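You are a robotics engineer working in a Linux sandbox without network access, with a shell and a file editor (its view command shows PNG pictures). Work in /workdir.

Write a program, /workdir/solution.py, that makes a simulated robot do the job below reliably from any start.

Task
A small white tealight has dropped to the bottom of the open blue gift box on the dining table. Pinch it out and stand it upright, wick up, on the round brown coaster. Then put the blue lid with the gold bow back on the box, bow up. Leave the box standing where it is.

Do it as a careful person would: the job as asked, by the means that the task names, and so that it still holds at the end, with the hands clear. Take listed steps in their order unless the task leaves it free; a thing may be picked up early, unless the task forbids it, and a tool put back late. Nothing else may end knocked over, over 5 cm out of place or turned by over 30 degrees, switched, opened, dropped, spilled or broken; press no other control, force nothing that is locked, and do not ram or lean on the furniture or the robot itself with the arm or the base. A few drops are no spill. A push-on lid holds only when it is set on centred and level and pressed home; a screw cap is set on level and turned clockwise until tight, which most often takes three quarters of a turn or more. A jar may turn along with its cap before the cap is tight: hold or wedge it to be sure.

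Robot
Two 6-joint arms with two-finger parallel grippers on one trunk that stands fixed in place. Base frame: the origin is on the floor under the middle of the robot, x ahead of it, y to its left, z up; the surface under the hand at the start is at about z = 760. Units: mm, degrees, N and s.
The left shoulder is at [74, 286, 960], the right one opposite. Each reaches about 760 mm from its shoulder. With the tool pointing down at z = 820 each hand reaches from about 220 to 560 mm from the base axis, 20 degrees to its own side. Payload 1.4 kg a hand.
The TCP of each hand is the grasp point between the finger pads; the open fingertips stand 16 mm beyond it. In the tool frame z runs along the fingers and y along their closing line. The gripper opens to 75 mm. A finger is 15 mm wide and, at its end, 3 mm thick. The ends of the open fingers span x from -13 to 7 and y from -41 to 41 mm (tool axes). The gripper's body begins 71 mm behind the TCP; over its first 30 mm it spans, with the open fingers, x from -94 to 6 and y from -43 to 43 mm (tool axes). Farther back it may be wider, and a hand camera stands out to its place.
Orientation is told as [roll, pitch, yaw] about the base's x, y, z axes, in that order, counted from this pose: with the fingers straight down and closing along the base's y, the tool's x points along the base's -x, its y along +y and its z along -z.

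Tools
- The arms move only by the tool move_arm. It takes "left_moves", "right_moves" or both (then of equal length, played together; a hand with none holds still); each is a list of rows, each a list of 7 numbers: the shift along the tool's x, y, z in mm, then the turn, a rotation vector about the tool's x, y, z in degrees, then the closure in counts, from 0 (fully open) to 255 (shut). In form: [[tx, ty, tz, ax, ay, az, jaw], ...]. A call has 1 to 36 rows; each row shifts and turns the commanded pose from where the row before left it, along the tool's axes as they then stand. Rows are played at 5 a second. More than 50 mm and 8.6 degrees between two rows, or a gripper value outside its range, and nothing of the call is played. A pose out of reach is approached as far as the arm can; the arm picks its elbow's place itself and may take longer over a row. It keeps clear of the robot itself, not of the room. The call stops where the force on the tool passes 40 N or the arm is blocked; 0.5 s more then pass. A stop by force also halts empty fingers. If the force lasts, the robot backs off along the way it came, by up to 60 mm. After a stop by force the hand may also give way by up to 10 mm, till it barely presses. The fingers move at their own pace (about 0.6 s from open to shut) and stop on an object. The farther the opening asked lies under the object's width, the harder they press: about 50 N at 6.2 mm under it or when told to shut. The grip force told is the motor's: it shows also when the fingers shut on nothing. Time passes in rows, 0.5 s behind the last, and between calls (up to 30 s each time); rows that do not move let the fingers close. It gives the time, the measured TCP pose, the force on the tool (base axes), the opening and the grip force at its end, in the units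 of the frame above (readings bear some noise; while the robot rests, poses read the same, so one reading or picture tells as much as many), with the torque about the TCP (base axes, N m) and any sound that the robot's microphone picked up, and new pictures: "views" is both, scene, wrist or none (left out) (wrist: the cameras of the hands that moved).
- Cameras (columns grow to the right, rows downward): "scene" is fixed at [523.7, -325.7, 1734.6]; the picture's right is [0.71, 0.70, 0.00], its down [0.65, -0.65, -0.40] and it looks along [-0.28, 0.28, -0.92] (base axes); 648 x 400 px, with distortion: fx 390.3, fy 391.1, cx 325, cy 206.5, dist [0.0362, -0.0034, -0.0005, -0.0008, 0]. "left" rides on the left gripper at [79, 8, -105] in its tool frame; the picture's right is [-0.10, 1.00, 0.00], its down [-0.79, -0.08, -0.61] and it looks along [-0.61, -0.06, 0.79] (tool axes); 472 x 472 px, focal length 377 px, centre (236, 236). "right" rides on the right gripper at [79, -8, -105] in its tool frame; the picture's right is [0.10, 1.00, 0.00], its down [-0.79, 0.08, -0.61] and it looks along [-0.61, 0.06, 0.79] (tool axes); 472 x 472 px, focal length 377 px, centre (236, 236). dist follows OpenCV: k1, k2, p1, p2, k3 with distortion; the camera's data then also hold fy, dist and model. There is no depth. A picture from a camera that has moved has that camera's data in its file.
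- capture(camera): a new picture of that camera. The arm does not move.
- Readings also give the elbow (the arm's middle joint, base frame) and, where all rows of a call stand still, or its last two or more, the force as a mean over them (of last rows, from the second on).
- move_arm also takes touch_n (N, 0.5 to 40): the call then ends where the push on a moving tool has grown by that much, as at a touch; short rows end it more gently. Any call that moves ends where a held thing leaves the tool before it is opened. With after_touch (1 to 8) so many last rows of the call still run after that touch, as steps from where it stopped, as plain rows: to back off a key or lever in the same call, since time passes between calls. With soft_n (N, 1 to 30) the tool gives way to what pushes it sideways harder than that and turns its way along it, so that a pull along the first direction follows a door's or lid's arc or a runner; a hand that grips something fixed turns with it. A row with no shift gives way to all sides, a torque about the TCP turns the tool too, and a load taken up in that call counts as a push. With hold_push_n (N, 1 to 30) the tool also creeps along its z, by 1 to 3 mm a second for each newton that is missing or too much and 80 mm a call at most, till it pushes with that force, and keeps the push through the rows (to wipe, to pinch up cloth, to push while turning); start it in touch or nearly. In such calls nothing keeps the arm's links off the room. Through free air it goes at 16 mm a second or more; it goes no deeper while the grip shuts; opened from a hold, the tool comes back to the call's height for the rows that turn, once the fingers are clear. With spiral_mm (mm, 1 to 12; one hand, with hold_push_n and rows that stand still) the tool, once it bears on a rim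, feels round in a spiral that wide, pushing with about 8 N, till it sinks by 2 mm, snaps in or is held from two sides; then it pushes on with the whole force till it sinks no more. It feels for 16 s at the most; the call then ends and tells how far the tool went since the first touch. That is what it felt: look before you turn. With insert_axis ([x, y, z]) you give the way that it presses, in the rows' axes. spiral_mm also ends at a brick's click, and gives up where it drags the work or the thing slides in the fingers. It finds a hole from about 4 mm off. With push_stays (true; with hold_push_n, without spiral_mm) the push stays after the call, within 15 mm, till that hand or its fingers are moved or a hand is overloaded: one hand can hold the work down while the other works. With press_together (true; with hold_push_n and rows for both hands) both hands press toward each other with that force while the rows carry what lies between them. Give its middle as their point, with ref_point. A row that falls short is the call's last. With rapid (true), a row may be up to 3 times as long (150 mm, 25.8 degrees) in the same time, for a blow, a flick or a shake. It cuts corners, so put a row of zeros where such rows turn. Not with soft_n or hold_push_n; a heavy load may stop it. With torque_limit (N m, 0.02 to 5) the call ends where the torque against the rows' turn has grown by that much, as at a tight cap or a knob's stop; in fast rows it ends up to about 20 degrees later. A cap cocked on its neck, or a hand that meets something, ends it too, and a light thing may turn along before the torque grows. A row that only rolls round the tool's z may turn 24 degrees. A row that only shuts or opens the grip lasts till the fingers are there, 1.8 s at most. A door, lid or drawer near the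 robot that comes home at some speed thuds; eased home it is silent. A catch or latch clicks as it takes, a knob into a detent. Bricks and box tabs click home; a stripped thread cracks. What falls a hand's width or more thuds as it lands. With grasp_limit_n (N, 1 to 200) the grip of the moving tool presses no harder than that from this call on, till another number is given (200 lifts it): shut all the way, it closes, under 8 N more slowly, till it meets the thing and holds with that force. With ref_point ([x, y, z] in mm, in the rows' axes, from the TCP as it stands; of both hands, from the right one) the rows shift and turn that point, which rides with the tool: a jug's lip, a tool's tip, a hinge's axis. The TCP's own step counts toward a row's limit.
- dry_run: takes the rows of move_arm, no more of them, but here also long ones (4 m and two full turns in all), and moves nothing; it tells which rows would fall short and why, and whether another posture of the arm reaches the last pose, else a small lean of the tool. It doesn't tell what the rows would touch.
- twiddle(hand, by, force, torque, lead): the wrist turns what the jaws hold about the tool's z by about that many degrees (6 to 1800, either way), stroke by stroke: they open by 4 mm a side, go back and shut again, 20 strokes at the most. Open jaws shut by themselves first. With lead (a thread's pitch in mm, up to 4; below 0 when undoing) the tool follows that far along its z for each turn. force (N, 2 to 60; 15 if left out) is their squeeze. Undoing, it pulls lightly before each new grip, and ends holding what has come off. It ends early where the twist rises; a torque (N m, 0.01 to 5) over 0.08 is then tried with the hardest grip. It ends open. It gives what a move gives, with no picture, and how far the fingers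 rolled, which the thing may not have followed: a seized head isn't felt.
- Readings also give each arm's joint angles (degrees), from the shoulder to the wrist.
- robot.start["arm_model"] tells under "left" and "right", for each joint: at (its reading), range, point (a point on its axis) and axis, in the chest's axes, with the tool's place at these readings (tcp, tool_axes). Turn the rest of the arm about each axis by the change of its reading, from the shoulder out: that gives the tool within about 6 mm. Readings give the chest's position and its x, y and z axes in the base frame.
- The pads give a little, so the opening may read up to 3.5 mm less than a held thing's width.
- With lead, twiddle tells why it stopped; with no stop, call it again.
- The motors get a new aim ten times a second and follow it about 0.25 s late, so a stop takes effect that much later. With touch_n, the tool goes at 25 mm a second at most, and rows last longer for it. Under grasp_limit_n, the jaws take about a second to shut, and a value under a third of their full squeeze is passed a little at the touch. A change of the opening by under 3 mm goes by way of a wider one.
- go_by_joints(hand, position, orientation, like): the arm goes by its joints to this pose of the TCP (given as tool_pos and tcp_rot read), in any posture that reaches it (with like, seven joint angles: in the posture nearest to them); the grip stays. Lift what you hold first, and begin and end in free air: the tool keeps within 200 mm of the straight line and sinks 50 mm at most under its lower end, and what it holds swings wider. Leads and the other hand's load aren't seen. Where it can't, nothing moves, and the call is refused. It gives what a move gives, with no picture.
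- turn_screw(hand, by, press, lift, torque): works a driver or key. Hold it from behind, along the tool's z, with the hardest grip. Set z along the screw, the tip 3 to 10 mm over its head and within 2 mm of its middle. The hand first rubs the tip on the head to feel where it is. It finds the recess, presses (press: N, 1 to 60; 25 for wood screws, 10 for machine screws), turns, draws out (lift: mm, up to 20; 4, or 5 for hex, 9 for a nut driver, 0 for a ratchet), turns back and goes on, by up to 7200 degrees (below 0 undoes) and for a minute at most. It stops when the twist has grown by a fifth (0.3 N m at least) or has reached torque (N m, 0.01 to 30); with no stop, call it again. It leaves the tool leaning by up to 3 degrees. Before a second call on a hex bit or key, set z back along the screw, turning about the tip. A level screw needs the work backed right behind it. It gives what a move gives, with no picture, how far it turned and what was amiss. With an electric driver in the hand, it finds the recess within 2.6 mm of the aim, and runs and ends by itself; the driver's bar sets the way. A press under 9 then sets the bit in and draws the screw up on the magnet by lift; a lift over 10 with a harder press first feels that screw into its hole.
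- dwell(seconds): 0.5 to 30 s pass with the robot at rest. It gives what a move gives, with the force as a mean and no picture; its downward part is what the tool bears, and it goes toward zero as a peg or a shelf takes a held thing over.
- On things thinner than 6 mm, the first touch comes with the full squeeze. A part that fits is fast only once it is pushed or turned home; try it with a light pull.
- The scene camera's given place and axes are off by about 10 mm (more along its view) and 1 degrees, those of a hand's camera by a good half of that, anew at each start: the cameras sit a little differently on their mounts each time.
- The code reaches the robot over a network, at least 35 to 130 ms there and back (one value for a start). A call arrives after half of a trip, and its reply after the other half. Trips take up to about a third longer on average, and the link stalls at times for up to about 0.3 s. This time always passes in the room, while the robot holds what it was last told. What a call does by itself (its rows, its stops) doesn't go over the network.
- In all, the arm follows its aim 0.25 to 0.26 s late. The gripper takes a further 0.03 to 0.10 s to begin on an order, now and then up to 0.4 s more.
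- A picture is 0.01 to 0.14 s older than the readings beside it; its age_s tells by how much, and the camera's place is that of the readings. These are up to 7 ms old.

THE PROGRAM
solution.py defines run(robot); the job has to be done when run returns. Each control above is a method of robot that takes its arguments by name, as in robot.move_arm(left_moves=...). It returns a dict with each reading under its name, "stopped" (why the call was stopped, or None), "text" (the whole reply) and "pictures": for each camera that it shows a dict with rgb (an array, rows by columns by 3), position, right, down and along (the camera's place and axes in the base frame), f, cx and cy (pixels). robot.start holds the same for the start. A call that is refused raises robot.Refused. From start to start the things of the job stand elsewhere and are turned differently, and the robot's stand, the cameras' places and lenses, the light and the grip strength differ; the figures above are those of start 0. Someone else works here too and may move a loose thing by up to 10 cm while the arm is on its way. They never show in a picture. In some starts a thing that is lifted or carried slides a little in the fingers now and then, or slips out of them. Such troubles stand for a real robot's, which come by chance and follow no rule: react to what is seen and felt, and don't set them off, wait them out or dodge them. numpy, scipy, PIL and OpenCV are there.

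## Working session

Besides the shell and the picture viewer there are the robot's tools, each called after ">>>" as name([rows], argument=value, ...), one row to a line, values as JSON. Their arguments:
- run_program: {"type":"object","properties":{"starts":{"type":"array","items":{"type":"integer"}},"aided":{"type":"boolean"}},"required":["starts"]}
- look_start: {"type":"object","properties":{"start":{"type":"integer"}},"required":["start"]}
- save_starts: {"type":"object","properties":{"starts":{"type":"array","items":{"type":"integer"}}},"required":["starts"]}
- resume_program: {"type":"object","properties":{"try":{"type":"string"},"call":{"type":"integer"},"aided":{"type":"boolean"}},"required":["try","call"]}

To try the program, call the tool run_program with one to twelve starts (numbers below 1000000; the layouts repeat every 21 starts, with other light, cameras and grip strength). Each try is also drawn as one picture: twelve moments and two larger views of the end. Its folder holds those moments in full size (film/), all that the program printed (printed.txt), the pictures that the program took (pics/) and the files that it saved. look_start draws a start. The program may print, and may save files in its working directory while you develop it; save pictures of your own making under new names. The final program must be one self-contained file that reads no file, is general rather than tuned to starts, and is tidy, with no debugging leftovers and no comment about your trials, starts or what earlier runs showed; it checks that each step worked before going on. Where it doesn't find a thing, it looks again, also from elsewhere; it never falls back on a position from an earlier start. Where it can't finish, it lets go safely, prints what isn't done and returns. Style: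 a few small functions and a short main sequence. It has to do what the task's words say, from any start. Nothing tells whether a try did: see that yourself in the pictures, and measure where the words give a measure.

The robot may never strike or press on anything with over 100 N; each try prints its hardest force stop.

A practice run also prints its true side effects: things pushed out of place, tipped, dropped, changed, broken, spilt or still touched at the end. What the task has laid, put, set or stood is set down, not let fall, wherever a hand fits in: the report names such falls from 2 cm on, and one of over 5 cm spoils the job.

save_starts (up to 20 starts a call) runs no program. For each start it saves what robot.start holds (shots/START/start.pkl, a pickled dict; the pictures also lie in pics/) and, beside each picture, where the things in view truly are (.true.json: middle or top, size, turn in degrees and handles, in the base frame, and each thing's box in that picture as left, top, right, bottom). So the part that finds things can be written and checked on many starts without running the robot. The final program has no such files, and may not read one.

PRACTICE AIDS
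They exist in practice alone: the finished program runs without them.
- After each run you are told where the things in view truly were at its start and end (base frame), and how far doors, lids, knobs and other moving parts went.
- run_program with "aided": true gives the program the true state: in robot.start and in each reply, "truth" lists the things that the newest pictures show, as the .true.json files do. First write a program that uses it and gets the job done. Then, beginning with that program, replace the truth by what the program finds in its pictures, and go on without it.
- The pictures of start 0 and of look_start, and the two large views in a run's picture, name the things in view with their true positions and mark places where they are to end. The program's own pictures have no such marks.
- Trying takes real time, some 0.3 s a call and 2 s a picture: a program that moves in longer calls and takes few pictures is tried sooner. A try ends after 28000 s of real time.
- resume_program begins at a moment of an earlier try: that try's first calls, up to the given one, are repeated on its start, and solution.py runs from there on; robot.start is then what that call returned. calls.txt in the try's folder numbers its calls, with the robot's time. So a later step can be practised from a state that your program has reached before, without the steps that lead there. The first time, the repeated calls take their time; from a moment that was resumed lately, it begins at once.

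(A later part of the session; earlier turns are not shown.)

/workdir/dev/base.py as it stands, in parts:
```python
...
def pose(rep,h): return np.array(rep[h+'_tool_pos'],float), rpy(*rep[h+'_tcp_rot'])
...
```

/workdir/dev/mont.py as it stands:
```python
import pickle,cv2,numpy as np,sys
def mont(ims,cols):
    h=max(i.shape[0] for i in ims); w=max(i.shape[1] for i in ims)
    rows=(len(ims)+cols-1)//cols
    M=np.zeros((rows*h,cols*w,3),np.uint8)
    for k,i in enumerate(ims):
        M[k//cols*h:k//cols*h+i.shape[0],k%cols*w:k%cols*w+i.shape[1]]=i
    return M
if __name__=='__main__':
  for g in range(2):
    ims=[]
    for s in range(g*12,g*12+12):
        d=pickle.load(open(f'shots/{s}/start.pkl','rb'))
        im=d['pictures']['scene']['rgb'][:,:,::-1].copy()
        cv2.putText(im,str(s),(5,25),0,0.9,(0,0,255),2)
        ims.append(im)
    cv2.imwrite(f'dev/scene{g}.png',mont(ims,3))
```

View /workdir/dev/w.png

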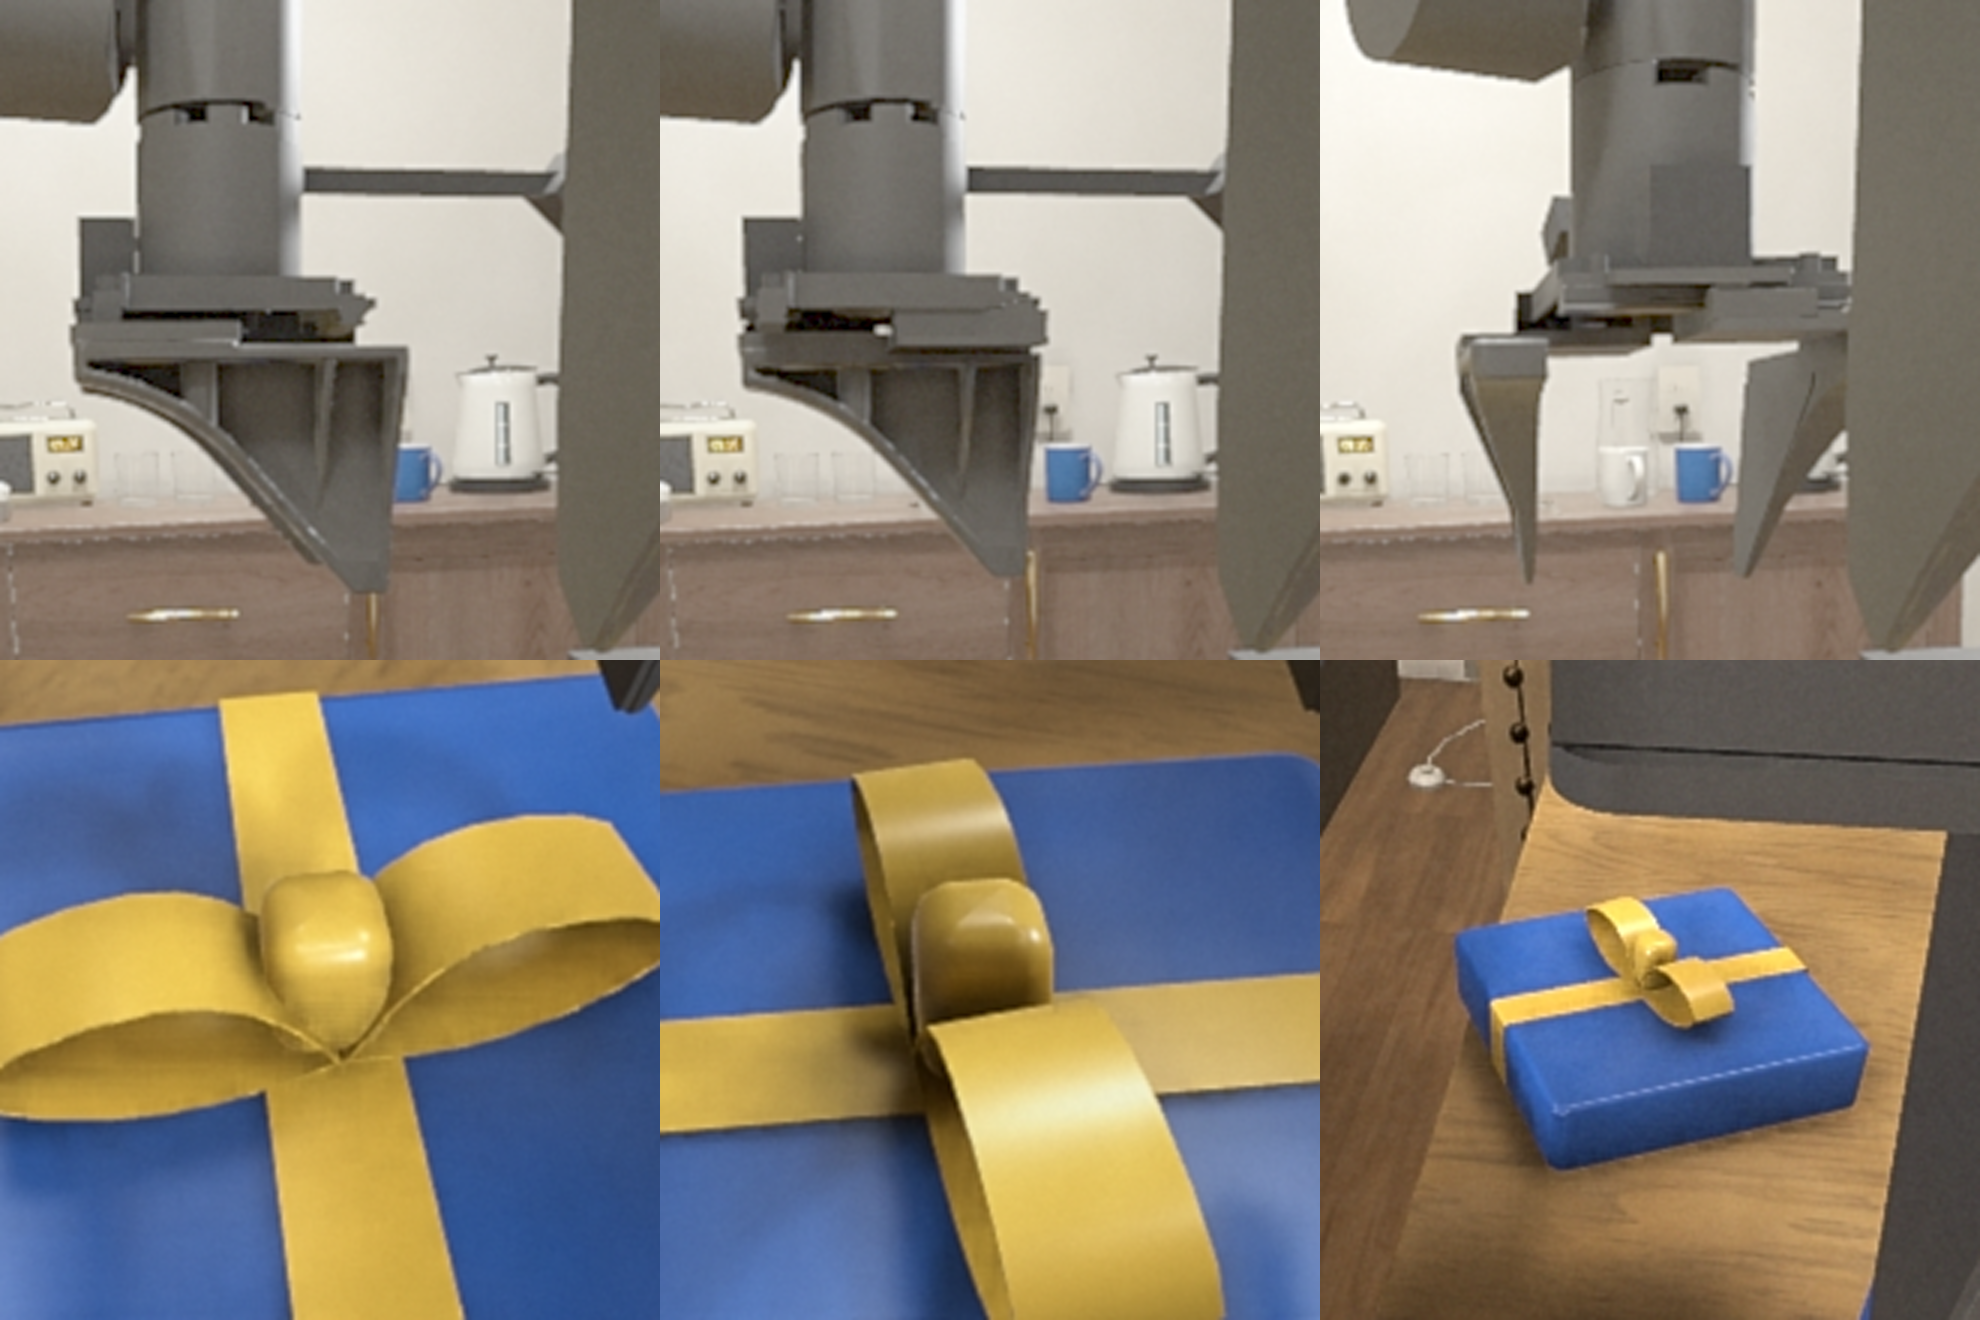

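```bash
cd /workdir; python3 - <<'E'
import sys,glob; sys.path.insert(0,'dev')
from mont import *
from base import *
np.set_printoptions(precision=2,suppress=True,linewidth=200)
for s in range(40):
    d=pickle.load(open(f'shots/{s}/start.pkl','rb'))
    o=[]
    for h in ['left','right']:
        p,R=pose(d,h); c=d['pictures'][h]
        o+= [R.T@(c['position']-p), R.T@c['along'], R.T@c['right'], c['f'],c['rgb'].shape[:2],c.get('dist')]
    c=d['pictures']['scene']
    print(s,*o,c['f'],c['rgb'].shape)
ims=[]
for f,(x,y) in [('014_right',(170,60)),('014_right',(330,120)),('014_right',(160,240)),('004_left',(40,60)),('004_left',(250,140)),('019_left',(220,20))]:
    im=cv2.imread(f'runs/003_start0/pics/{f}.png')[y:y+130,x:x+130]
    ims.append(cv2.resize(im,None,fx=5,fy=5,interpolation=cv2.INTER_NEAREST))
cv2.imwrite('dev/w.png',mont(ims,3))
E
```

```text
0 [  79.74    8.2  -104.61] [-0.61 -0.06  0.79] [-0.1  1.  -0. ] 376.9 (472, 472) None [  79.48   -7.36 -105.32] [-0.61  0.06  0.79] [ 0.1  1.  -0. ] 376.9 (472, 472) None 390.3 (400, 648, 3)
1 [  79.2     8.34 -104.57] [-0.61 -0.06  0.79] [-0.1  1.   0. ] 376.9 (472, 472) None [  79.2    -7.24 -105.45] [-0.61  0.06  0.79] [0.1 1.  0. ] 376.9 (472, 472) None 403.4 (400, 648, 3)
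2 [  79.83    7.26 -104.36] [-0.61 -0.06  0.79] [-0.1  1.  -0. ] 376.9 (472, 472) None [  79.79   -8.15 -104.99] [-0.61  0.06  0.79] [0.1 1.  0. ] 376.9 (472, 472) None 542.2 (400, 648, 3)
3 [  78.49    7.42 -105.15] [-0.61 -0.06  0.79] [-0.1  1.  -0. ] 376.9 (472, 472) None [  78.9    -8.38 -104.98] [-0.61  0.06  0.79] [ 0.1  1.  -0. ] 376.9 (472, 472) None 542.2 (400, 648, 3)
4 [  78.69    8.16 -104.8 ] [-0.61 -0.06  0.79] [-0.1  1.   0. ] 376.9 (472, 472) None [  78.71   -7.32 -105.14] [-0.61  0.06  0.79] [0.1 1.  0. ] 376.9 (472, 472) None 542.2 (400, 648, 3)
5 [  79.69    7.63 -104.57] [-0.61 -0.06  0.79] [-0.1  1.  -0. ] 376.9 (472, 472) None [  79.66   -7.59 -105.15] [-0.61  0.06  0.79] [0.1 1.  0. ] 376.9 (472, 472) None 542.2 (400, 648, 3)
6 [  79.6     7.18 -104.43] [-0.61 -0.06  0.79] [-0.1  1.   0. ] 376.9 (472, 472) None [  79.61   -8.35 -105.32] [-0.61  0.06  0.79] [0.1 1.  0. ] 376.9 (472, 472) None 390.1 (400, 648, 3)
7 [  79.9     8.03 -104.65] [-0.61 -0.06  0.79] [-0.1  1.  -0. ] 376.9 (472, 472) None [  79.61   -7.79 -105.03] [-0.61  0.06  0.79] [ 0.1  1.  -0. ] 376.9 (472, 472) None 393.6 (400, 648, 3)
8 [  79.74    8.25 -104.67] [-0.61 -0.06  0.79] [-0.1  1.  -0. ] 376.9 (472, 472) None [  80.12   -7.61 -104.94] [-0.61  0.06  0.79] [ 0.1  1.  -0. ] 376.9 (472, 472) None 542.2 (400, 648, 3)
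9 [  79.7     7.84 -104.77] [-0.61 -0.06  0.79] [-0.1  1.  -0. ] 376.9 (472, 472) None [  79.3    -7.25 -104.81] [-0.61  0.06  0.79] [ 0.1  1.  -0. ] 376.9 (472, 472) None 542.2 (400, 648, 3)
10 [  79.9     7.61 -104.52] [-0.61 -0.06  0.79] [-0.1  1.  -0. ] 376.9 (472, 472) None [  79.95   -7.65 -105.08] [-0.61  0.06  0.79] [ 0.1  1.  -0. ] 376.9 (472, 472) None 542.2 (400, 648, 3)
11 [  78.77    8.24 -104.45] [-0.61 -0.06  0.79] [-0.1  1.  -0. ] 376.9 (472, 472) None [  78.45   -7.55 -105.25] [-0.61  0.06  0.79] [ 0.1  1.  -0. ] 376.9 (472, 472) None 542.2 (400, 648, 3)
12 [  78.85    8.15 -104.75] [-0.61 -0.06  0.79] [-0.1  1.   0. ] 376.9 (472, 472) None [  78.8    -7.27 -105.37] [-0.61  0.06  0.79] [0.1 1.  0. ] 376.9 (472, 472) None 542.2 (400, 648, 3)
13 [  79.08    7.55 -104.6 ] [-0.61 -0.06  0.79] [-0.1  1.   0. ] 376.9 (472, 472) None [  79.3    -8.26 -105.08] [-0.61  0.06  0.79] [0.1 1.  0. ] 376.9 (472, 472) None 482.1 (400, 648, 3)
14 [  79.31    7.36 -104.58] [-0.61 -0.06  0.79] [-0.1  1.   0. ] 376.9 (472, 472) None [  78.82   -8.68 -105.11] [-0.61  0.06  0.79] [ 0.1  1.  -0. ] 376.9 (472, 472) None 542.2 (400, 648, 3)
15 [  78.86    7.91 -104.86] [-0.61 -0.06  0.79] [-0.1  1.   0. ] 376.9 (472, 472) None [  78.78   -7.62 -105.  ] [-0.61  0.06  0.79] [0.1 1.  0. ] 376.9 (472, 472) None 503.3 (400, 648, 3)
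16 [  79.26    8.   -104.56] [-0.61 -0.06  0.79] [-0.1  1.  -0. ] 376.9 (472, 472) None [  79.1    -7.07 -104.95] [-0.61  0.06  0.79] [0.1 1.  0. ] 376.9 (472, 472) None 542.2 (400, 648, 3)
17 [  79.58    8.08 -104.46] [-0.61 -0.06  0.79] [-0.1  1.   0. ] 376.9 (472, 472) None [  79.89   -7.49 -105.14] [-0.61  0.06  0.79] [0.1 1.  0. ] 376.9 (472, 472) None 489.5 (400, 648, 3)
18 [  79.46    7.9  -104.76] [-0.61 -0.06  0.79] [-0.1  1.  -0. ] 376.9 (472, 472) None [  79.87   -7.84 -104.98] [-0.61  0.06  0.79] [ 0.1  1.  -0. ] 376.9 (472, 472) None 542.2 (400, 648, 3)
19 [  78.98    8.04 -104.68] [-0.61 -0.06  0.79] [-0.1  1.   0. ] 376.9 (472, 472) None [  78.2    -7.98 -105.2 ] [-0.61  0.06  0.79] [ 0.1  1.  -0. ] 376.9 (472, 472) None 496.6 (400, 648, 3)
20 [  78.38    7.75 -104.49] [-0.61 -0.06  0.79] [-0.1  1.  -0. ] 376.9 (472, 472) None [  78.43   -7.76 -105.45] [-0.61  0.06  0.79] [0.1 1.  0. ] 376.9 (472, 472) None 542.2 (400, 648, 3)
21 [  78.82    8.14 -104.61] [-0.61 -0.06  0.79] [-0.1  1.   0. ] 376.9 (472, 472) None [  78.58   -7.17 -105.12] [-0.61  0.06  0.79] [0.1 1.  0. ] 376.9 (472, 472) None 542.2 (400, 648, 3)
22 [  79.83    7.99 -104.71] [-0.61 -0.06  0.79] [-0.1  1.  -0. ] 376.9 (472, 472) None [  79.8    -7.38 -105.17] [-0.61  0.06  0.79] [ 0.1  1.  -0. ] 376.9 (472, 472) None 542.2 (400, 648, 3)
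23 [  78.93    7.88 -104.46] [-0.61 -0.06  0.79] [-0.1  1.  -0. ] 376.9 (472, 472) None [  78.81   -7.87 -105.21] [-0.61  0.06  0.79] [ 0.1  1.  -0. ] 376.9 (472, 472) None 542.2 (400, 648, 3)
24 [  78.83    8.08 -104.69] [-0.61 -0.06  0.79] [-0.1  1.  -0. ] 376.9 (472, 472) None [  78.9    -7.69 -104.77] [-0.61  0.06  0.79] [ 0.1  1.  -0. ] 376.9 (472, 472) None 475.5 (400, 648, 3)
25 [  79.39    7.76 -104.28] [-0.61 -0.06  0.79] [-0.1  1.   0. ] 376.9 (472, 472) None [  79.57   -7.96 -104.91] [-0.61  0.06  0.79] [0.1 1.  0. ] 376.9 (472, 472) None 542.2 (400, 648, 3)
26 [  79.72    8.45 -104.78] [-0.61 -0.06  0.79] [-0.1  1.   0. ] 376.9 (472, 472) None [  79.85   -7.41 -104.84] [-0.61  0.06  0.79] [ 0.1  1.  -0. ] 376.9 (472, 472) None 542.2 (400, 648, 3)
27 [  79.24    7.34 -104.45] [-0.61 -0.06  0.79] [-0.1  1.   0. ] 376.9 (472, 472) None [  79.22   -8.45 -105.06] [-0.61  0.06  0.79] [0.1 1.  0. ] 376.9 (472, 472) None 542.2 (400, 648, 3)
28 [  79.12    7.33 -104.69] [-0.61 -0.06  0.79] [-0.1  1.  -0. ] 376.9 (472, 472) None [  79.03   -8.36 -104.94] [-0.61  0.06  0.79] [ 0.1  1.  -0. ] 376.9 (472, 472) None 542.2 (400, 648, 3)
29 [  79.62    8.09 -104.72] [-0.61 -0.06  0.79] [-0.1  1.   0. ] 376.9 (472, 472) None [  79.44   -7.31 -105.17] [-0.61  0.06  0.79] [0.1 1.  0. ] 376.9 (472, 472) None 542.2 (400, 648, 3)
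30 [  79.2     7.44 -104.57] [-0.61 -0.06  0.79] [-0.1  1.  -0. ] 376.9 (472, 472) None [  78.9    -8.36 -105.04] [-0.61  0.06  0.79] [ 0.1  1.  -0. ] 376.9 (472, 472) None 542.2 (400, 648, 3)
31 [  79.28    7.41 -104.67] [-0.61 -0.06  0.79] [-0.1  1.   0. ] 376.9 (472, 472) None [  79.45   -8.25 -105.28] [-0.61  0.06  0.79] [0.1 1.  0. ] 376.9 (472, 472) None 542.2 (400, 648, 3)
32 [  79.38    8.13 -104.31] [-0.61 -0.06  0.79] [-0.1  1.  -0. ] 376.9 (472, 472) None [  79.45   -7.17 -104.67] [-0.61  0.06  0.79] [ 0.1  1.  -0. ] 376.9 (472, 472) None 542.2 (400, 648, 3)
33 [  79.44    8.2  -104.67] [-0.61 -0.06  0.79] [-0.1  1.   0. ] 376.9 (472, 472) None [  79.46   -7.37 -104.94] [-0.61  0.06  0.79] [0.1 1.  0. ] 376.9 (472, 472) None 383.2 (400, 648, 3)
34 [  79.63    8.01 -104.9 ] [-0.61 -0.06  0.79] [-0.1  1.   0. ] 376.9 (472, 472) None [  79.63   -7.36 -105.04] [-0.61  0.06  0.79] [0.1 1.  0. ] 376.9 (472, 472) None 474.0 (400, 648, 3)
35 [  79.4     7.98 -104.72] [-0.61 -0.06  0.79] [-0.1  1.   0. ] 376.9 (472, 472) None [  79.6    -7.61 -105.2 ] [-0.61  0.06  0.79] [0.1 1.  0. ] 376.9 (472, 472) None 542.2 (400, 648, 3)
36 [  79.2     7.4  -104.76] [-0.61 -0.06  0.79] [-0.1  1.   0. ] 376.9 (472, 472) None [  79.28   -8.47 -105.16] [-0.61  0.06  0.79] [0.1 1.  0. ] 376.9 (472, 472) None 431.9 (400, 648, 3)
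37 [  79.49    7.7  -104.74] [-0.61 -0.06  0.79] [-0.1  1.  -0. ] 376.9 (472, 472) None [  79.4    -6.97 -105.05] [-0.61  0.06  0.79] [0.1 1.  0. ] 376.9 (472, 472) None 542.2 (400, 648, 3)
38 [  79.48    8.1  -104.45] [-0.61 -0.06  0.79] [-0.1  1.   0. ] 376.9 (472, 472) None [  79.5    -7.09 -105.28] [-0.61  0.06  0.79] [ 0.1  1.  -0. ] 376.9 (472, 472) None 390.2 (400, 648, 3)
39 [  79.21    8.21 -104.54] [-0.61 -0.06  0.79] [-0.1  1.   0. ] 376.9 (472, 472) None [  78.88   -7.56 -105.25] [-0.61  0.06  0.79] [0.1 1.  0. ] 376.9 (472, 472) None 542.2 (400, 648, 3)
```

View /workdir/dev/w.png

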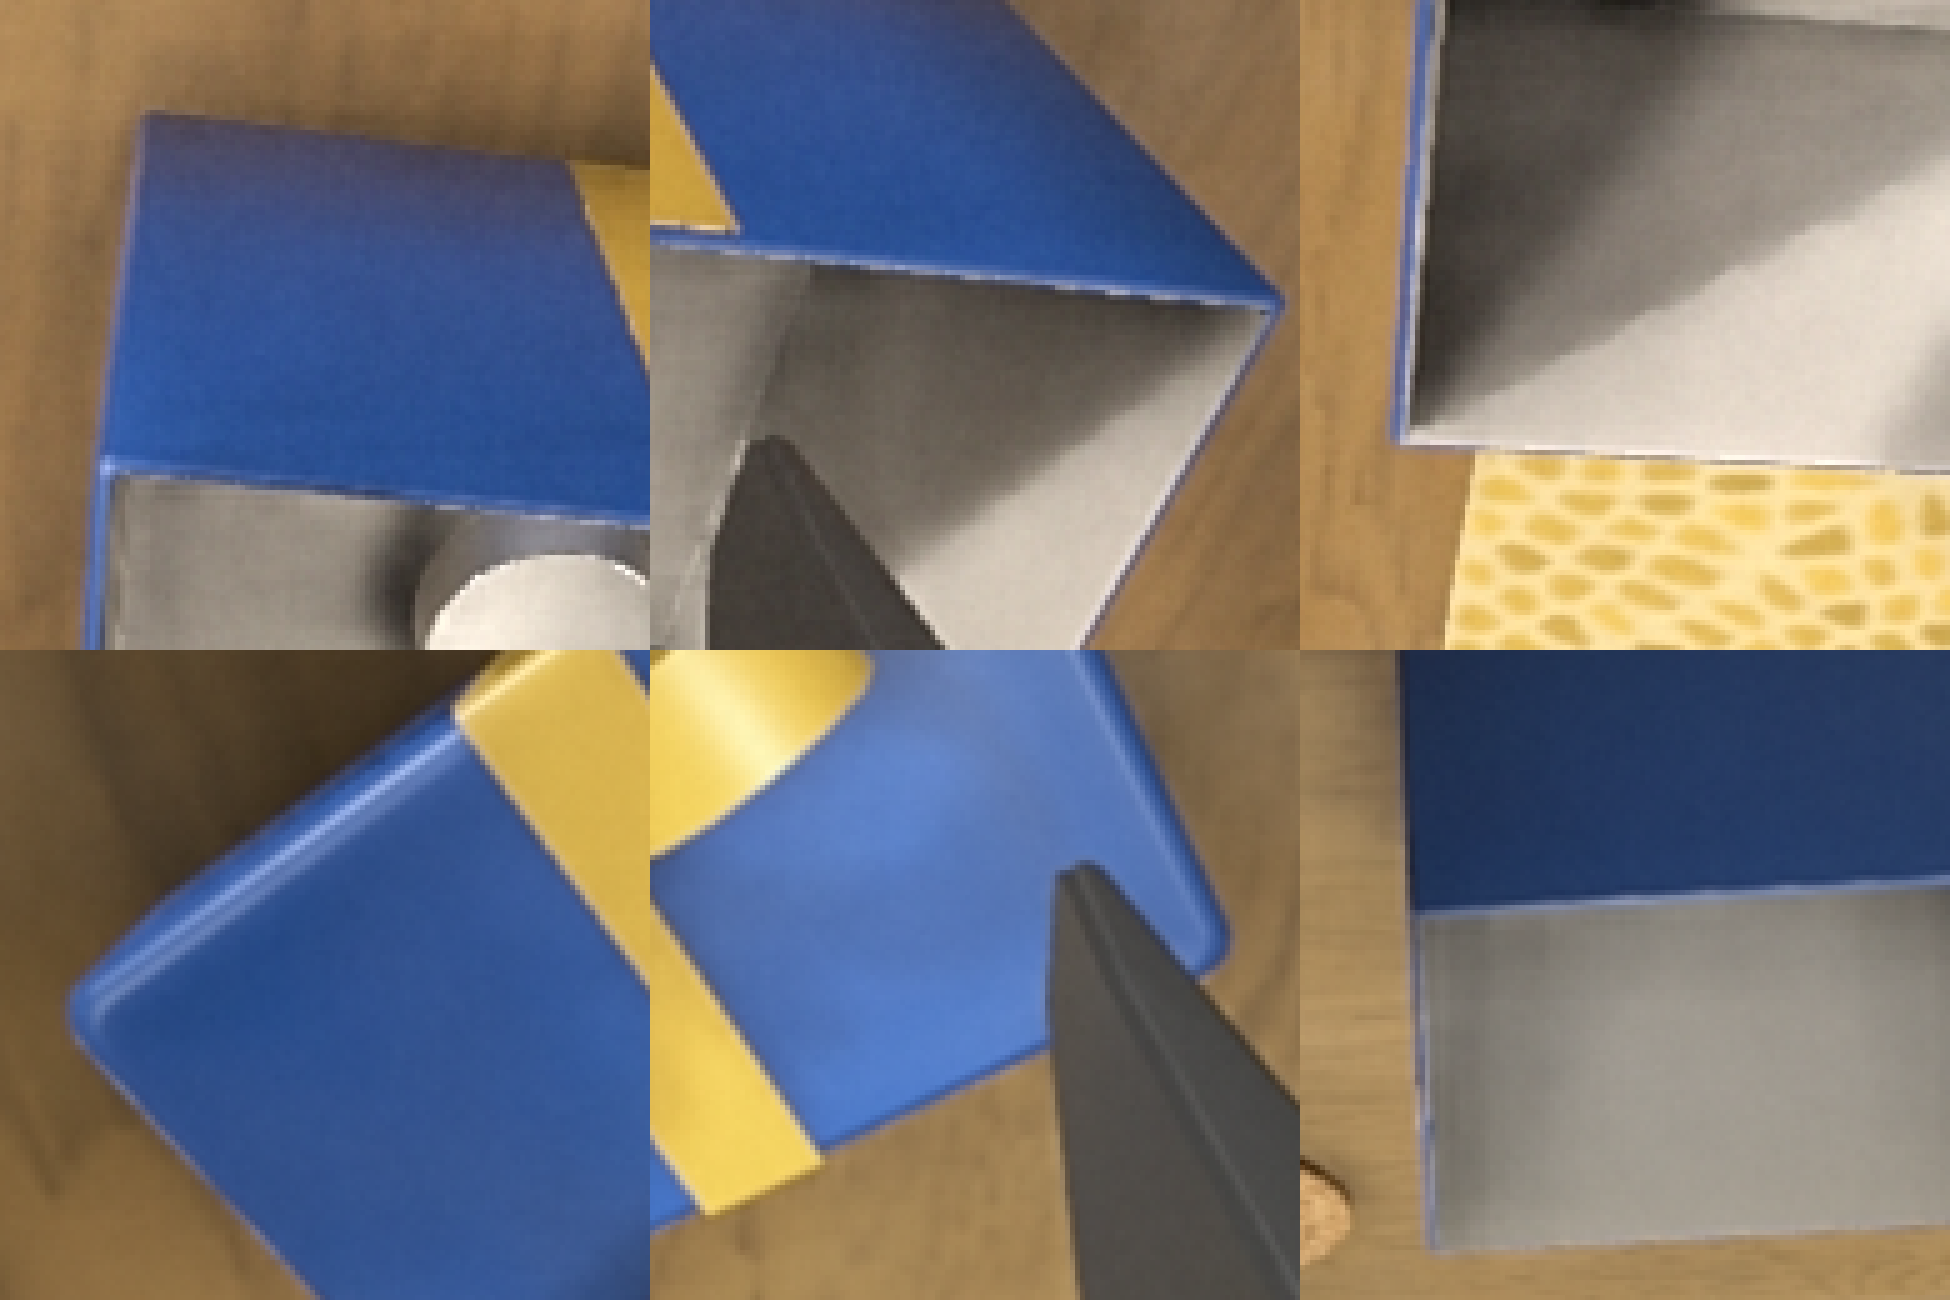

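```bash
cd /workdir; cat > dev/vis.py <<'E'
import numpy as np, cv2
from scipy.spatial.transform import Rotation as Rot
from scipy.ndimage import map_coordinates

def frame(R=np.eye(3), p=(0,0,0)):
    T=np.eye(4); T[:3,:3]=R; T[:3,3]=p; return T
def apply(T,P): return np.asarray(P,float)@T[:3,:3].T+T[:3,3]
inv=np.linalg.inv
def rz(d): return Rot.from_euler('z',d,degrees=True).as_matrix()
def twist(x): return frame(Rot.from_rotvec(x[3:],degrees=True).as_matrix(),x[:3])
def untwist(T): return np.r_[T[:3,3],Rot.from_matrix(T[:3,:3]).as_rotvec(degrees=True)]
class View:
    def __init__(s,pic):
        s.rgb=pic['rgb'].astype(np.float32)
        s.T=frame(Rot.from_matrix(np.array([pic['right'],pic['down'],pic['along']]).T).as_matrix(),pic['position'])
        s.f=np.array([pic['f'],pic.get('fy',pic['f'])]); s.c=np.array([pic['cx'],pic['cy']])-0.5
        s.dist=pic.get('dist')
        s.blue=s.rgb[...,2]-s.rgb[...,0]
    def pix(s,P):
        q=P[...,:2]/np.maximum(P[...,2:],1)
        if s.dist is not None:
            k1,k2,p1,p2,k3=s.dist; x,y=q[...,0],q[...,1]; r=np.minimum(x*x+y*y,3)
            g=1+r*(k1+r*(k2+r*k3))
            q=np.stack([x*g+2*p1*x*y+p2*(r+2*x*x),y*g+p1*(r+2*y*y)+2*p2*x*y],-1)
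        return q*s.f+s.c
def seg(a,b,out,r=0,n=14,trim=0.04):
    a,b=np.array(a,float),np.array(b,float); t=np.linspace(trim,1-trim,n)[:,None]
    d=(b-a)/np.linalg.norm(b-a)
    return np.c_[a+t*(b-a),np.tile(np.r_[d,out,r],(n,1))]
BOX=dict(w=65.2,h=97.,t=1.2,rb=8.)
def box_edges(eye,D=BOX):
    w,h,t,rb=D['w'],D['h'],D['t'],D['rb']; E=[]; Z=np.array([0,0,1.])
    for k in range(4):
        n=rz(90*k)[:,0]; s=rz(90*k)[:,1]
        front=eye@n>w; nxt=eye@s>w
        if front:
            E.append(seg(w*(n-s),w*(n+s),-Z))
            E.append(seg((w-t)*(n-s)+h*Z,(w-t)*(n+s)+h*Z,Z-n))
        else: E.append(seg(w*(n-s)+h*Z,w*(n+s)+h*Z,n+Z*(eye@n<w-150),n=14))
        if front!=nxt: E.append(seg(w*(n+s),w*(n+s)+h*Z,n+s,n=10))
    return np.vstack(E)
LID=dict(w=69.2,h=28.,r=3.,rc=4.,rb=9.,e=0.5)
def lid_edges(eye,D=LID):
    w,h,r,rc,rb,e=[D[k] for k in 'w h r rc rb e'.split()]; E=[]; Z=np.array([0,0,1.])
    for k in range(4):
        n=rz(90*k)[:,0]; s=rz(90*k)[:,1]
        front=eye@n>w; nxt=eye@s>w
        for g in (-1,1):
            a,b=g*s*(w-6),g*s*(rb+3 if k%2 else 0)
            if front: E.append(seg(w*n+a,w*n+b,n-Z,n=7))
            else: E.append(seg((w-r)*n+a+(h-r)*Z,(w-r)*n+b+(h-r)*Z,n+Z,r,n=7))
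            if k%2:
                E.append(seg(g*rb*s+n*(w-3)+(h+e)*Z,g*rb*s+n*25+(h+e)*Z,-g*s,n=5))
                if front: E.append(seg(g*rb*s+n*(w+e),g*rb*s+n*(w+e)+(h-3)*Z,-g*s,n=3,trim=.15))
        if front!=nxt: E.append(seg((w-rc)*(n+s),(w-rc)*(n+s)+(h-3)*Z,n+s,rc,n=4,trim=.15))
    return np.vstack(E)
def outline(E,eye):
    P,d,out,r=E[:,:3],E[:,3:6],E[:,6:9],E[:,9:]
    n=np.cross(d,P-eye); n/=np.linalg.norm(n,axis=1,keepdims=True)
    n*=np.sign((n*out).sum(1,keepdims=True))
    return P+r*n,d,n
def measure(v,T,P,d,n,reach,img=None,least=10):
    img=v.blue if img is None else img
    u=v.pix(apply(T,P)); t=v.pix(apply(T,P+d))-u; t/=np.linalg.norm(t,axis=1,keepdims=True)+1e-9
    m=t[:,::-1]*[1,-1]; m*=np.sign((m*(v.pix(apply(T,P+n))-u)).sum(1,keepdims=True))
    k=np.arange(-reach-1.5,reach+1.6,0.5)
    q=u[:,None,None]+k[:,None,None]*m[:,None,None]+np.arange(-2,3)[:,None]*t[:,None,None]
    prof=map_coordinates(img,[q[...,1],q[...,0]],order=1,cval=np.nan).mean(2)
    g=np.nan_to_num(prof[:,:-4]+prof[:,1:-3]-prof[:,3:-1]-prof[:,4:])/3; k=k[2:-2]
    peak=(g[:,1:-1]>=g[:,:-2])&(g[:,1:-1]>g[:,2:])
    sc=peak*g[:,1:-1]*np.exp(-0.5*(k[1:-1]/reach)**2)
    j=sc.argmax(1)+1; i=np.arange(len(P))
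    a,b,c=g[i,j-1],g[i,j],g[i,j+1]
    off=k[j]+0.25*(a-c)/np.minimum(a-2*b+c,-1e-6)
    ok=(sc.max(1)>0)&(b>least)
    H,W=img.shape
    inside=(u[:,0]>2)&(u[:,0]<W-3)&(u[:,1]>2)&(u[:,1]<H-3)
    return u+off[:,None]*m,m,ok&inside,inside
def fit(v,T,edges,sig=(30,30,30,5,5,5),reaches=(16,12,8,5,3,2,2)):
    T0=T; sig=np.array(sig,float)
    for reach in reaches:
        eye=inv(T)[:3,3]; P,d,n=outline(edges(eye),eye)
        q,m,ok,ins=measure(v,T,P,d,n,reach)
        res=lambda T:((v.pix(apply(T,P))-q)*m).sum(1)
        for it in range(4):
            r=res(T); J=np.stack([(res(T@twist(e*.01))-r)/.01 for e in np.eye(6)],1)
            s=max(reach/4,0.4); w=ok/(1+(r/s)**2)**2/s**2
            x=untwist(inv(T0)@T)
            A=J.T@(J*w[:,None])+np.diag(sig**-2)
            T=T@twist(-np.linalg.solve(A,J.T@(w*r)+x/sig**2))
    r=res(T)
    return T,dict(r=r,ok=ok,ins=ins,q=q,u=v.pix(apply(T,P)),good=(ok&(abs(r)<1)).sum()/max(ins.sum(),1),sd=np.sqrt(np.diag(inv(A))),rms=np.sqrt(np.mean(r[ok&(abs(r)<1.5)]**2)))
def draw(v,infos,z=2):
    im=cv2.resize(v.rgb[...,::-1].astype(np.uint8),None,fx=z,fy=z,interpolation=cv2.INTER_CUBIC)
    for I in infos:
        for u,ok,r in zip(I['u'],I['ok'],I['r']):
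            if abs(u).max()<5000: cv2.circle(im,tuple(int(x) for x in ((u+.5)*z-.5)*16),24,(0,255,0) if ok and abs(r)<1 else (0,0,255),-1,cv2.LINE_AA,4)
    return im
E
cat > dev/t1.py <<'E'
import sys,glob,json; sys.path.insert(0,'dev')
from mont import *
from base import *
from vis import *
np.set_printoptions(precision=1,suppress=True,linewidth=200)
L=pickle.load(open('runs/003_start0/log.pkl','rb'))
Tb=frame(rz(0),[470,-127,760]); Tl=frame(rz(117+90),[334,157,760])
ims=[]
for tag,rep in L:
    for c,pic in rep.get('pictures',{}).items():
        v=View(pic); I=[]
        for nm,To,ed in [('box',Tb,box_edges),('lid',Tl,lid_edges)]:
            T0=inv(v.T)@To
            u=v.pix(apply(T0,[0,0,40]))
            if not(0<u[0]<v.rgb.shape[1] and 0<u[1]<v.rgb.shape[0]): continue
            T,i=fit(v,T0,ed,reaches=(30,24,16,12,8,5,3,2,2) if c!='scene' else (10,8,5,3,2,2)); I.append(i)
            Tc=To@inv(T)
            o=''
            if c!='scene':
                p,R=pose(rep,c); Tt=Tc@inv(v.T)@frame(R,p)
                o=(Tt[:3,3]-p,Rot.from_matrix(Tt[:3,:3]@R.T).as_rotvec(degrees=True),rep[c+'_joint angles'])
            print(len(ims),c,nm,'good %.2f rms %.2f'%(i['good'],i['rms']),i['sd'],*o)
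        ims.append(cv2.resize(draw(v,I),(630,630),interpolation=cv2.INTER_AREA))
cv2.imwrite('dev/w.png',mont([ims[i] for i in [2,3,5,7,8,9,10,11,12]],3))
E
python3 dev/t1.py
```

```text
0 scene box good 0.90 rms 0.29 [0.7 0.4 2.2 0.3 0.5 0.3]
0 scene lid good 0.57 rms 0.46 [0.7 2.3 4.1 1.2 1.5 0.5]
1 right box good 0.85 rms 0.32 [0.2 0.2 0.3 0.1 0.1 0.1] [ 2.7 -1.3 -5.3] [ 1.8 -1.6  1.9] [13.5, 10.0, 0.0, 86.2, 83.9, 89.6, 13.4]
2 left box good 0.59 rms 0.39 [0.7 0.4 1.1 0.2 0.2 0.2] [  5.2   9.8 -14. ] [0.9 0.6 1.5] [44.2, 17.7, 0.0, 76.3, 85.6, 90.3, 43.9]
2 left lid good 0.60 rms 0.37 [0.2 0.1 0.3 0.4 0.3 0.1] [ 10.6  10.  -18.6] [0.8 1.1 1.3] [44.2, 17.7, 0.0, 76.3, 85.6, 90.3, 43.9]
3 left lid good 0.66 rms 0.12 [0.1 0.1 0.2 0.2 0.2 0.1] [  9.5   7.6 -16.2] [0.4 1.2 1.4] [26.5, 12.3, 0.0, 109.0, 58.7, 90.3, 26.7]
4 left lid good 0.63 rms 0.08 [0.1 0.1 0.2 0.4 0.4 0.2] [ 10.4   7.4 -16.4] [-0.1  1.   1.3] [23.6, 19.3, 0.0, 100.3, 60.3, 90.4, 23.8]
5 left lid good 0.60 rms 0.17 [0.2 0.1 0.1 0.2 0.2 0.1] [  8.6  14.8 -14.2] [-0.1  1.3  1.1] [29.8, 9.8, 0.0, 121.7, 38.1, 106.2, 55.1]
6 left box good 0.51 rms 0.63 [0.3 1.1 0.2 0.1 0.2 0.2] [ 61.3  25.5 -35.9] [ -6.2   0.3 -11.3] [22.4, 2.5, 0.0, 134.8, 18.2, 71.5, -36.2]
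6 left lid good 0.62 rms 0.21 [0.1 0.3 0.1 0.2 0.1 0.1] [ 10.7  -7.8 -11.3] [-0.3  1.4  0.9] [22.4, 2.5, 0.0, 134.8, 18.2, 71.5, -36.2]
7 left box good 0.64 rms 0.30 [0.3 0.7 0.6 0.1 0.1 0.1] [  8.3  -0.7 -12.9] [0.3 0.9 1.3] [35.4, 9.4, 0.0, 101.1, 69.3, 89.9, -27.7]
7 left lid good 0.61 rms 0.12 [0.1 0.3 0.3 0.4 0.4 0.1] [  9.4  -4.4 -18.8] [0.4 0.8 1.4] [35.4, 9.4, 0.0, 101.1, 69.3, 89.9, -27.7]
8 right box good 0.83 rms 0.43 [0.2 0.3 0.3 0.2 0.1 0.1] [ 3.7 -1.5 -5.8] [ 1.8 -1.6  2. ] [18.0, 31.8, 0.0, 60.0, 87.8, 89.6, 17.9]
9 right box good 0.81 rms 0.42 [0.1 0.2 0.1 0.1 0.1 0.1] [ 3.6 -1.7 -6.2] [ 1.6 -1.4  1.9] [18.2, 31.4, 0.0, 79.1, 69.3, 89.6, 18.0]
10 right box good 0.88 rms 0.37 [0.1 0.2 0.1 0.1 0.1 0.1] [ 4.3 -1.5 -4. ] [ 1.2 -1.1  2.2] [20.2, 18.3, 0.0, 97.7, 49.9, 94.4, 19.5]
11 right box good 0.91 rms 0.11 [0.3 0.3 0.2 0.2 0.1 0.1] [ 3.6 -0.4 -5. ] [ 1.4 -1.8  2.3] [18.3, 29.5, 0.0, 69.6, 70.9, 93.3, 18.1]
12 right box good 0.81 rms 0.36 [0.2 0.1 0.3 0.1 0.1 0.1] [ 2.8 -0.7 -5.3] [ 1.8 -1.5  2.1] [16.9, 13.8, 0.0, 92.8, 73.3, 90.2, 16.8]
13 scene box good 0.86 rms 0.27 [0.7 0.5 2.2 0.3 0.5 0.3]
13 scene lid good 0.71 rms 0.32 [0.5 2.  3.5 1.  1.  0.4]
14 left box good 0.93 rms 0.30 [0.3 0.7 0.3 0.1 0.2 0.2] [  3.9 -15.9  -5.8] [-0.   1.8  1. ] [21.7, 14.3, 0.0, 88.5, 57.0, 49.7, -60.5]
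15 right box good 0.61 rms 0.34 [0.2 0.2 0.3 0.2 0.1 0.1] [ 3.1 -2.3 -6.6] [ 2.3 -1.4  2.4] [16.8, 13.4, 0.0, 93.2, 73.3, 89.9, 16.8]Traceback (most recent call last):
  File "/workdir/dev/t1.py", line 20, in <module>
    p,R=pose(rep,c); Tt=Tc@inv(v.T)@frame(R,p)
        ~~~~^^^^^^^
  File "/workdir/dev/base.py", line 5, in pose
    def pose(rep,h): return np.array(rep[h+'_tool_pos'],float), rpy(*rep[h+'_tcp_rot'])
                                     ~~~^^^^^^^^^^^^^^^
KeyError: 'left_tool_pos'
```

View /workdir/dev/w.png

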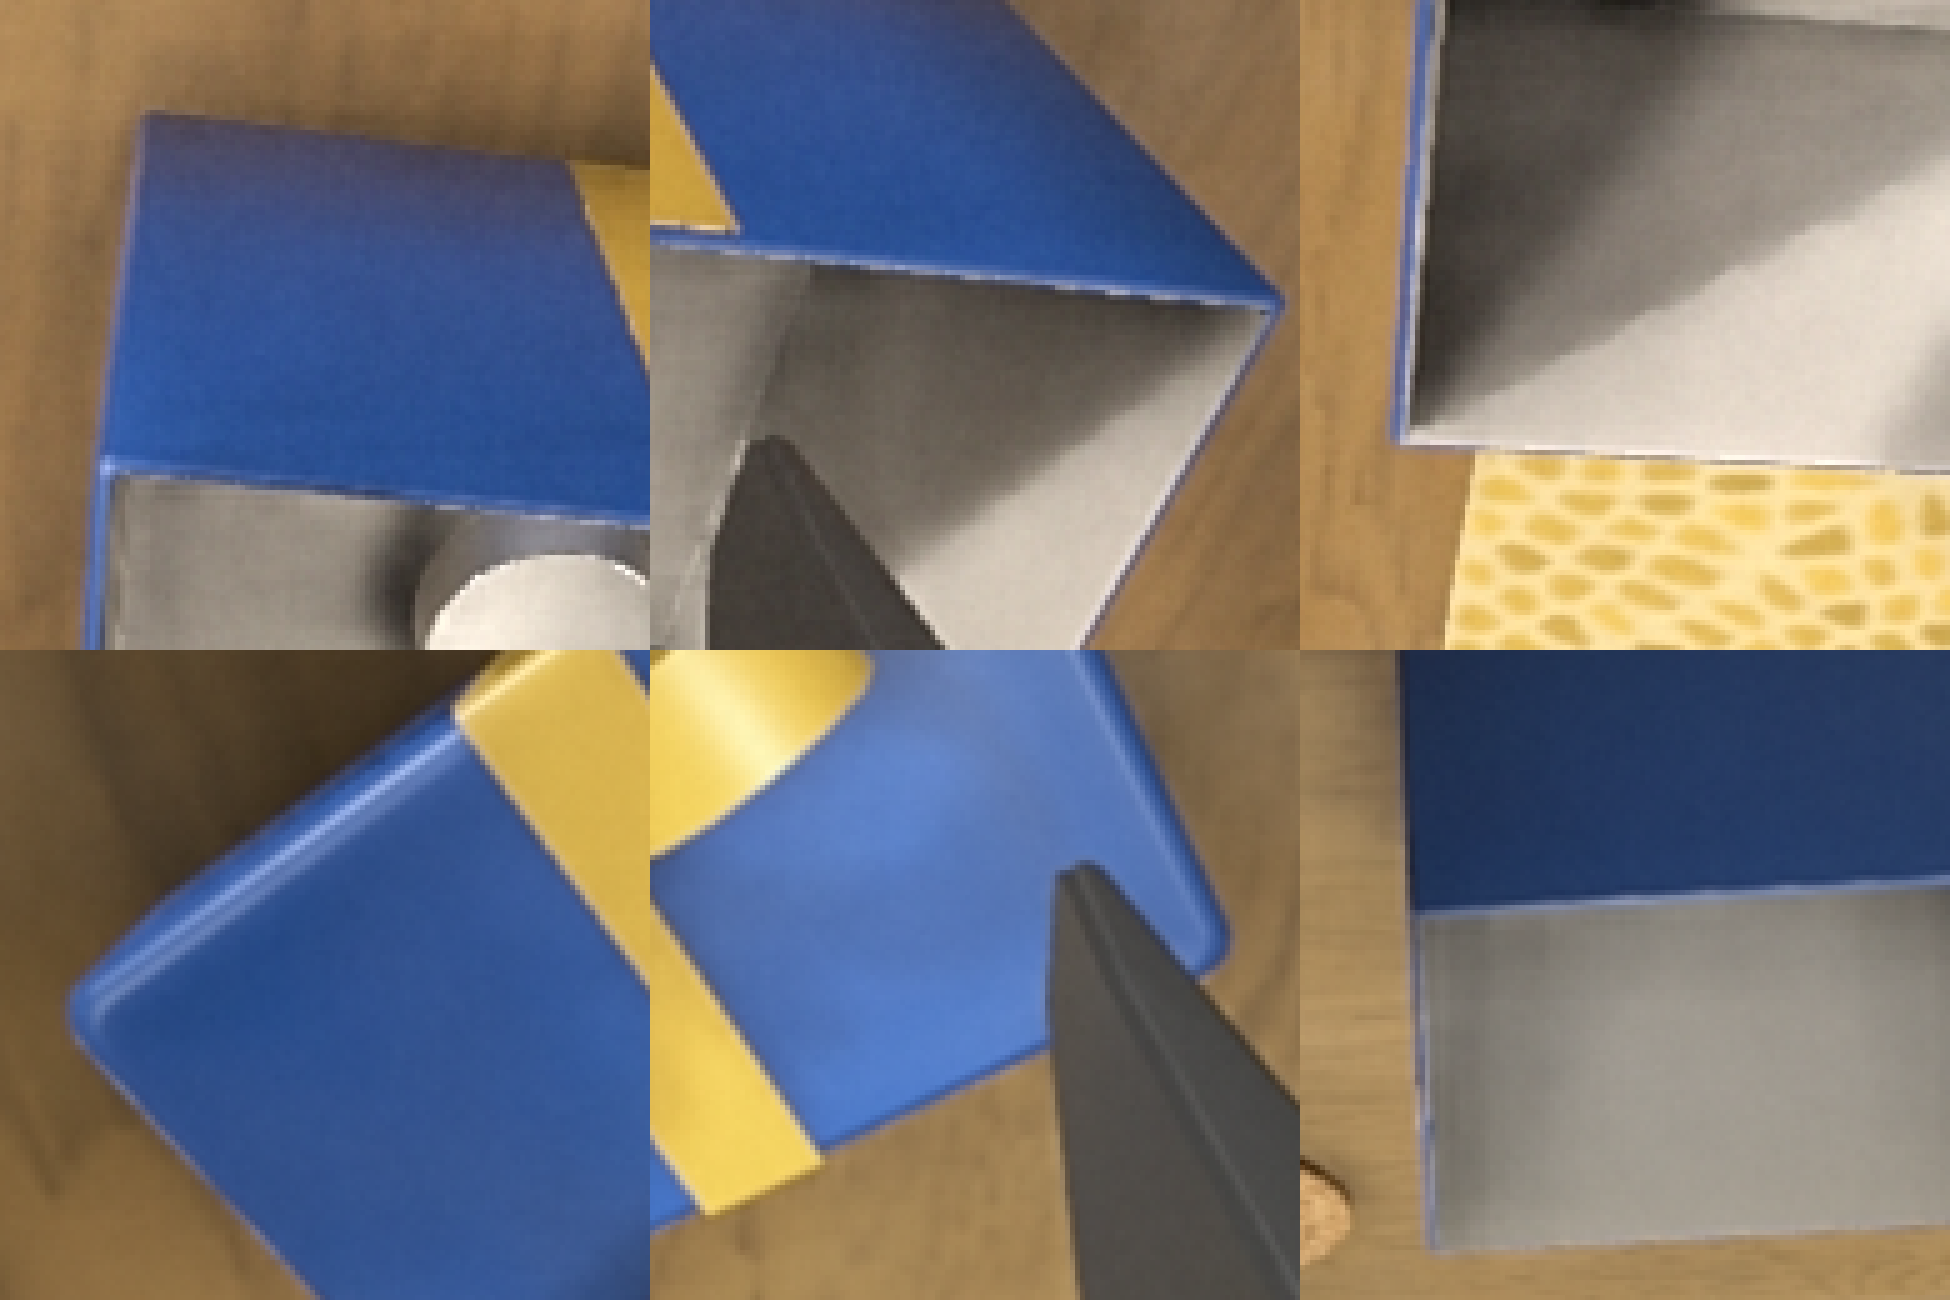

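```bash
cd /workdir; cat > dev/t2.py <<'E'
import sys,glob,json; sys.path.insert(0,'dev')
from mont import *
from base import *
from vis import *
from scipy.optimize import least_squares
np.set_printoptions(precision=2,suppress=True,linewidth=200)
def truth(s,name):
    t=[x for x in json.load(open(f'shots/{s}/pics/000_scene.true.json'))['things'] if x['name']==name and 'centre' in x][0]
    return frame(rz(t['yaw']+90),[*t['centre'][:2],760])
pics=[(0,p) for tag,rep in pickle.load(open('runs/003_start0/log.pkl','rb')) for c,p in rep.get('pictures',{}).items() if c!='scene']
for s in range(1,40):
    d=pickle.load(open(f'shots/{s}/start.pkl','rb')); pics+=[(s,d['pictures'][c]) for c in ('left','right')]
def bundle(name,ed,D,keys):
    D=dict(D); S=[]
    for s,p in pics:
        v=View(p); T0=inv(v.T)@truth(s,name); u=v.pix(apply(T0,[0,0,40]))
        if not(60<u[0]<410 and 40<u[1]<300): continue
        T,i=fit(v,T0,lambda e:ed(e,D),reaches=(30,24,16,12,8,5,3,2,2))
        if i['good']>0.58 and abs(untwist(inv(T0)@T)[3:]).max()<7: S.append([v,T])
    print(name,len(S))
    for reach in (6,4,3,2,2):
        A=np.zeros((len(keys),)*2); b=np.zeros(len(keys)); goods=[]
        for x in S:
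            v,T=x; T,i=fit(v,T,lambda e:ed(e,D),reaches=(reach,reach)); x[1]=T; goods.append((i['good'],i['rms']))
            eye=inv(T)[:3,3]; P,d,n=outline(ed(eye,D),eye); q,m,ok,ins=measure(v,T,P,d,n,reach)
            res=lambda T,D:((v.pix(apply(T,outline(ed(eye,D),eye)[0]))-q)*m).sum(1)
            r=res(T,D); J=np.stack([(res(T@twist(e*.01),D)-r)/.01 for e in np.eye(6)],1)
            K=np.stack([(res(T,{**D,k:D[k]+.001})-r)/.001 for k in keys],1)
            w=ok/(1+(r/(reach/3))**2); w=np.sqrt(w)
            J*=w[:,None];K*=w[:,None];r*=w
            Pj=np.eye(len(r))-J@np.linalg.pinv(J); K=Pj@K
            A+=K.T@K; b+=K.T@r
        dx=-np.linalg.solve(A+np.eye(len(keys))*.1,b)
        for k,e in zip(keys,dx): D[k]+=e
        print(np.mean(goods,0),{k:round(float(x),2) for k,x in D.items()},np.sqrt(np.diag(inv(A)))*.3)
    return D,S
if __name__=='__main__':
    D,S=bundle('gift box',box_edges,BOX,['h','t'])
    ims=[cv2.resize(draw(v,[fit(v,T,lambda e:box_edges(e,D),reaches=(2,))[1]]),(630,630),interpolation=cv2.INTER_AREA) for v,T in S[2:5]]
    D,S=bundle('box lid',lid_edges,{**LID,'rb':8,'h':30},['h','r','rc','rb','e'])
    ims+=[cv2.resize(draw(v,[fit(v,T,lambda e:lid_edges(e,D),reaches=(2,))[1]]),(630,630),interpolation=cv2.INTER_AREA) for v,T in S[1:7]]
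    cv2.imwrite('dev/w.png',mont(ims,3))
E
python3 dev/t2.py
```

```text
gift box 50
[0.75 0.29] {'w': 65.2, 'h': 97.96, 't': 0.59, 'rb': 8.0} [0.05 0.03]
[0.75 0.26] {'w': 65.2, 'h': 98.03, 't': 0.53, 'rb': 8.0} [0.05 0.03]
[0.75 0.26] {'w': 65.2, 'h': 98.05, 't': 0.52, 'rb': 8.0} [0.05 0.03]
[0.74 0.27] {'w': 65.2, 'h': 98.06, 't': 0.51, 'rb': 8.0} [0.05 0.03]
[0.74 0.27] {'w': 65.2, 'h': 98.06, 't': 0.51, 'rb': 8.0} [0.05 0.03]
box lid 17
[0.63 0.27] {'w': 69.2, 'h': 29.85, 'r': 2.42, 'rc': 5.75, 'rb': 7.69, 'e': 0.67} [0.23 0.34 0.24 0.05 0.11]
[0.63 0.18] {'w': 69.2, 'h': 29.62, 'r': 3.53, 'rc': 6.42, 'rb': 7.08, 'e': 0.39} [0.26 0.41 0.25 0.07 0.12]
[0.63 0.21] {'w': 69.2, 'h': 30.05, 'r': 4.98, 'rc': 6.79, 'rb': 6.5, 'e': 0.27} [0.27 0.43 0.26 0.07 0.13]
[0.64 0.22] {'w': 69.2, 'h': 30.27, 'r': 5.28, 'rc': 6.8, 'rb': 6.21, 'e': 0.47} [0.29 0.43 0.26 0.08 0.13]
[0.64 0.24] {'w': 69.2, 'h': 30.12, 'r': 5.16, 'rc': 6.8, 'rb': 5.98, 'e': 0.58} [0.28 0.39 0.25 0.07 0.13]
```

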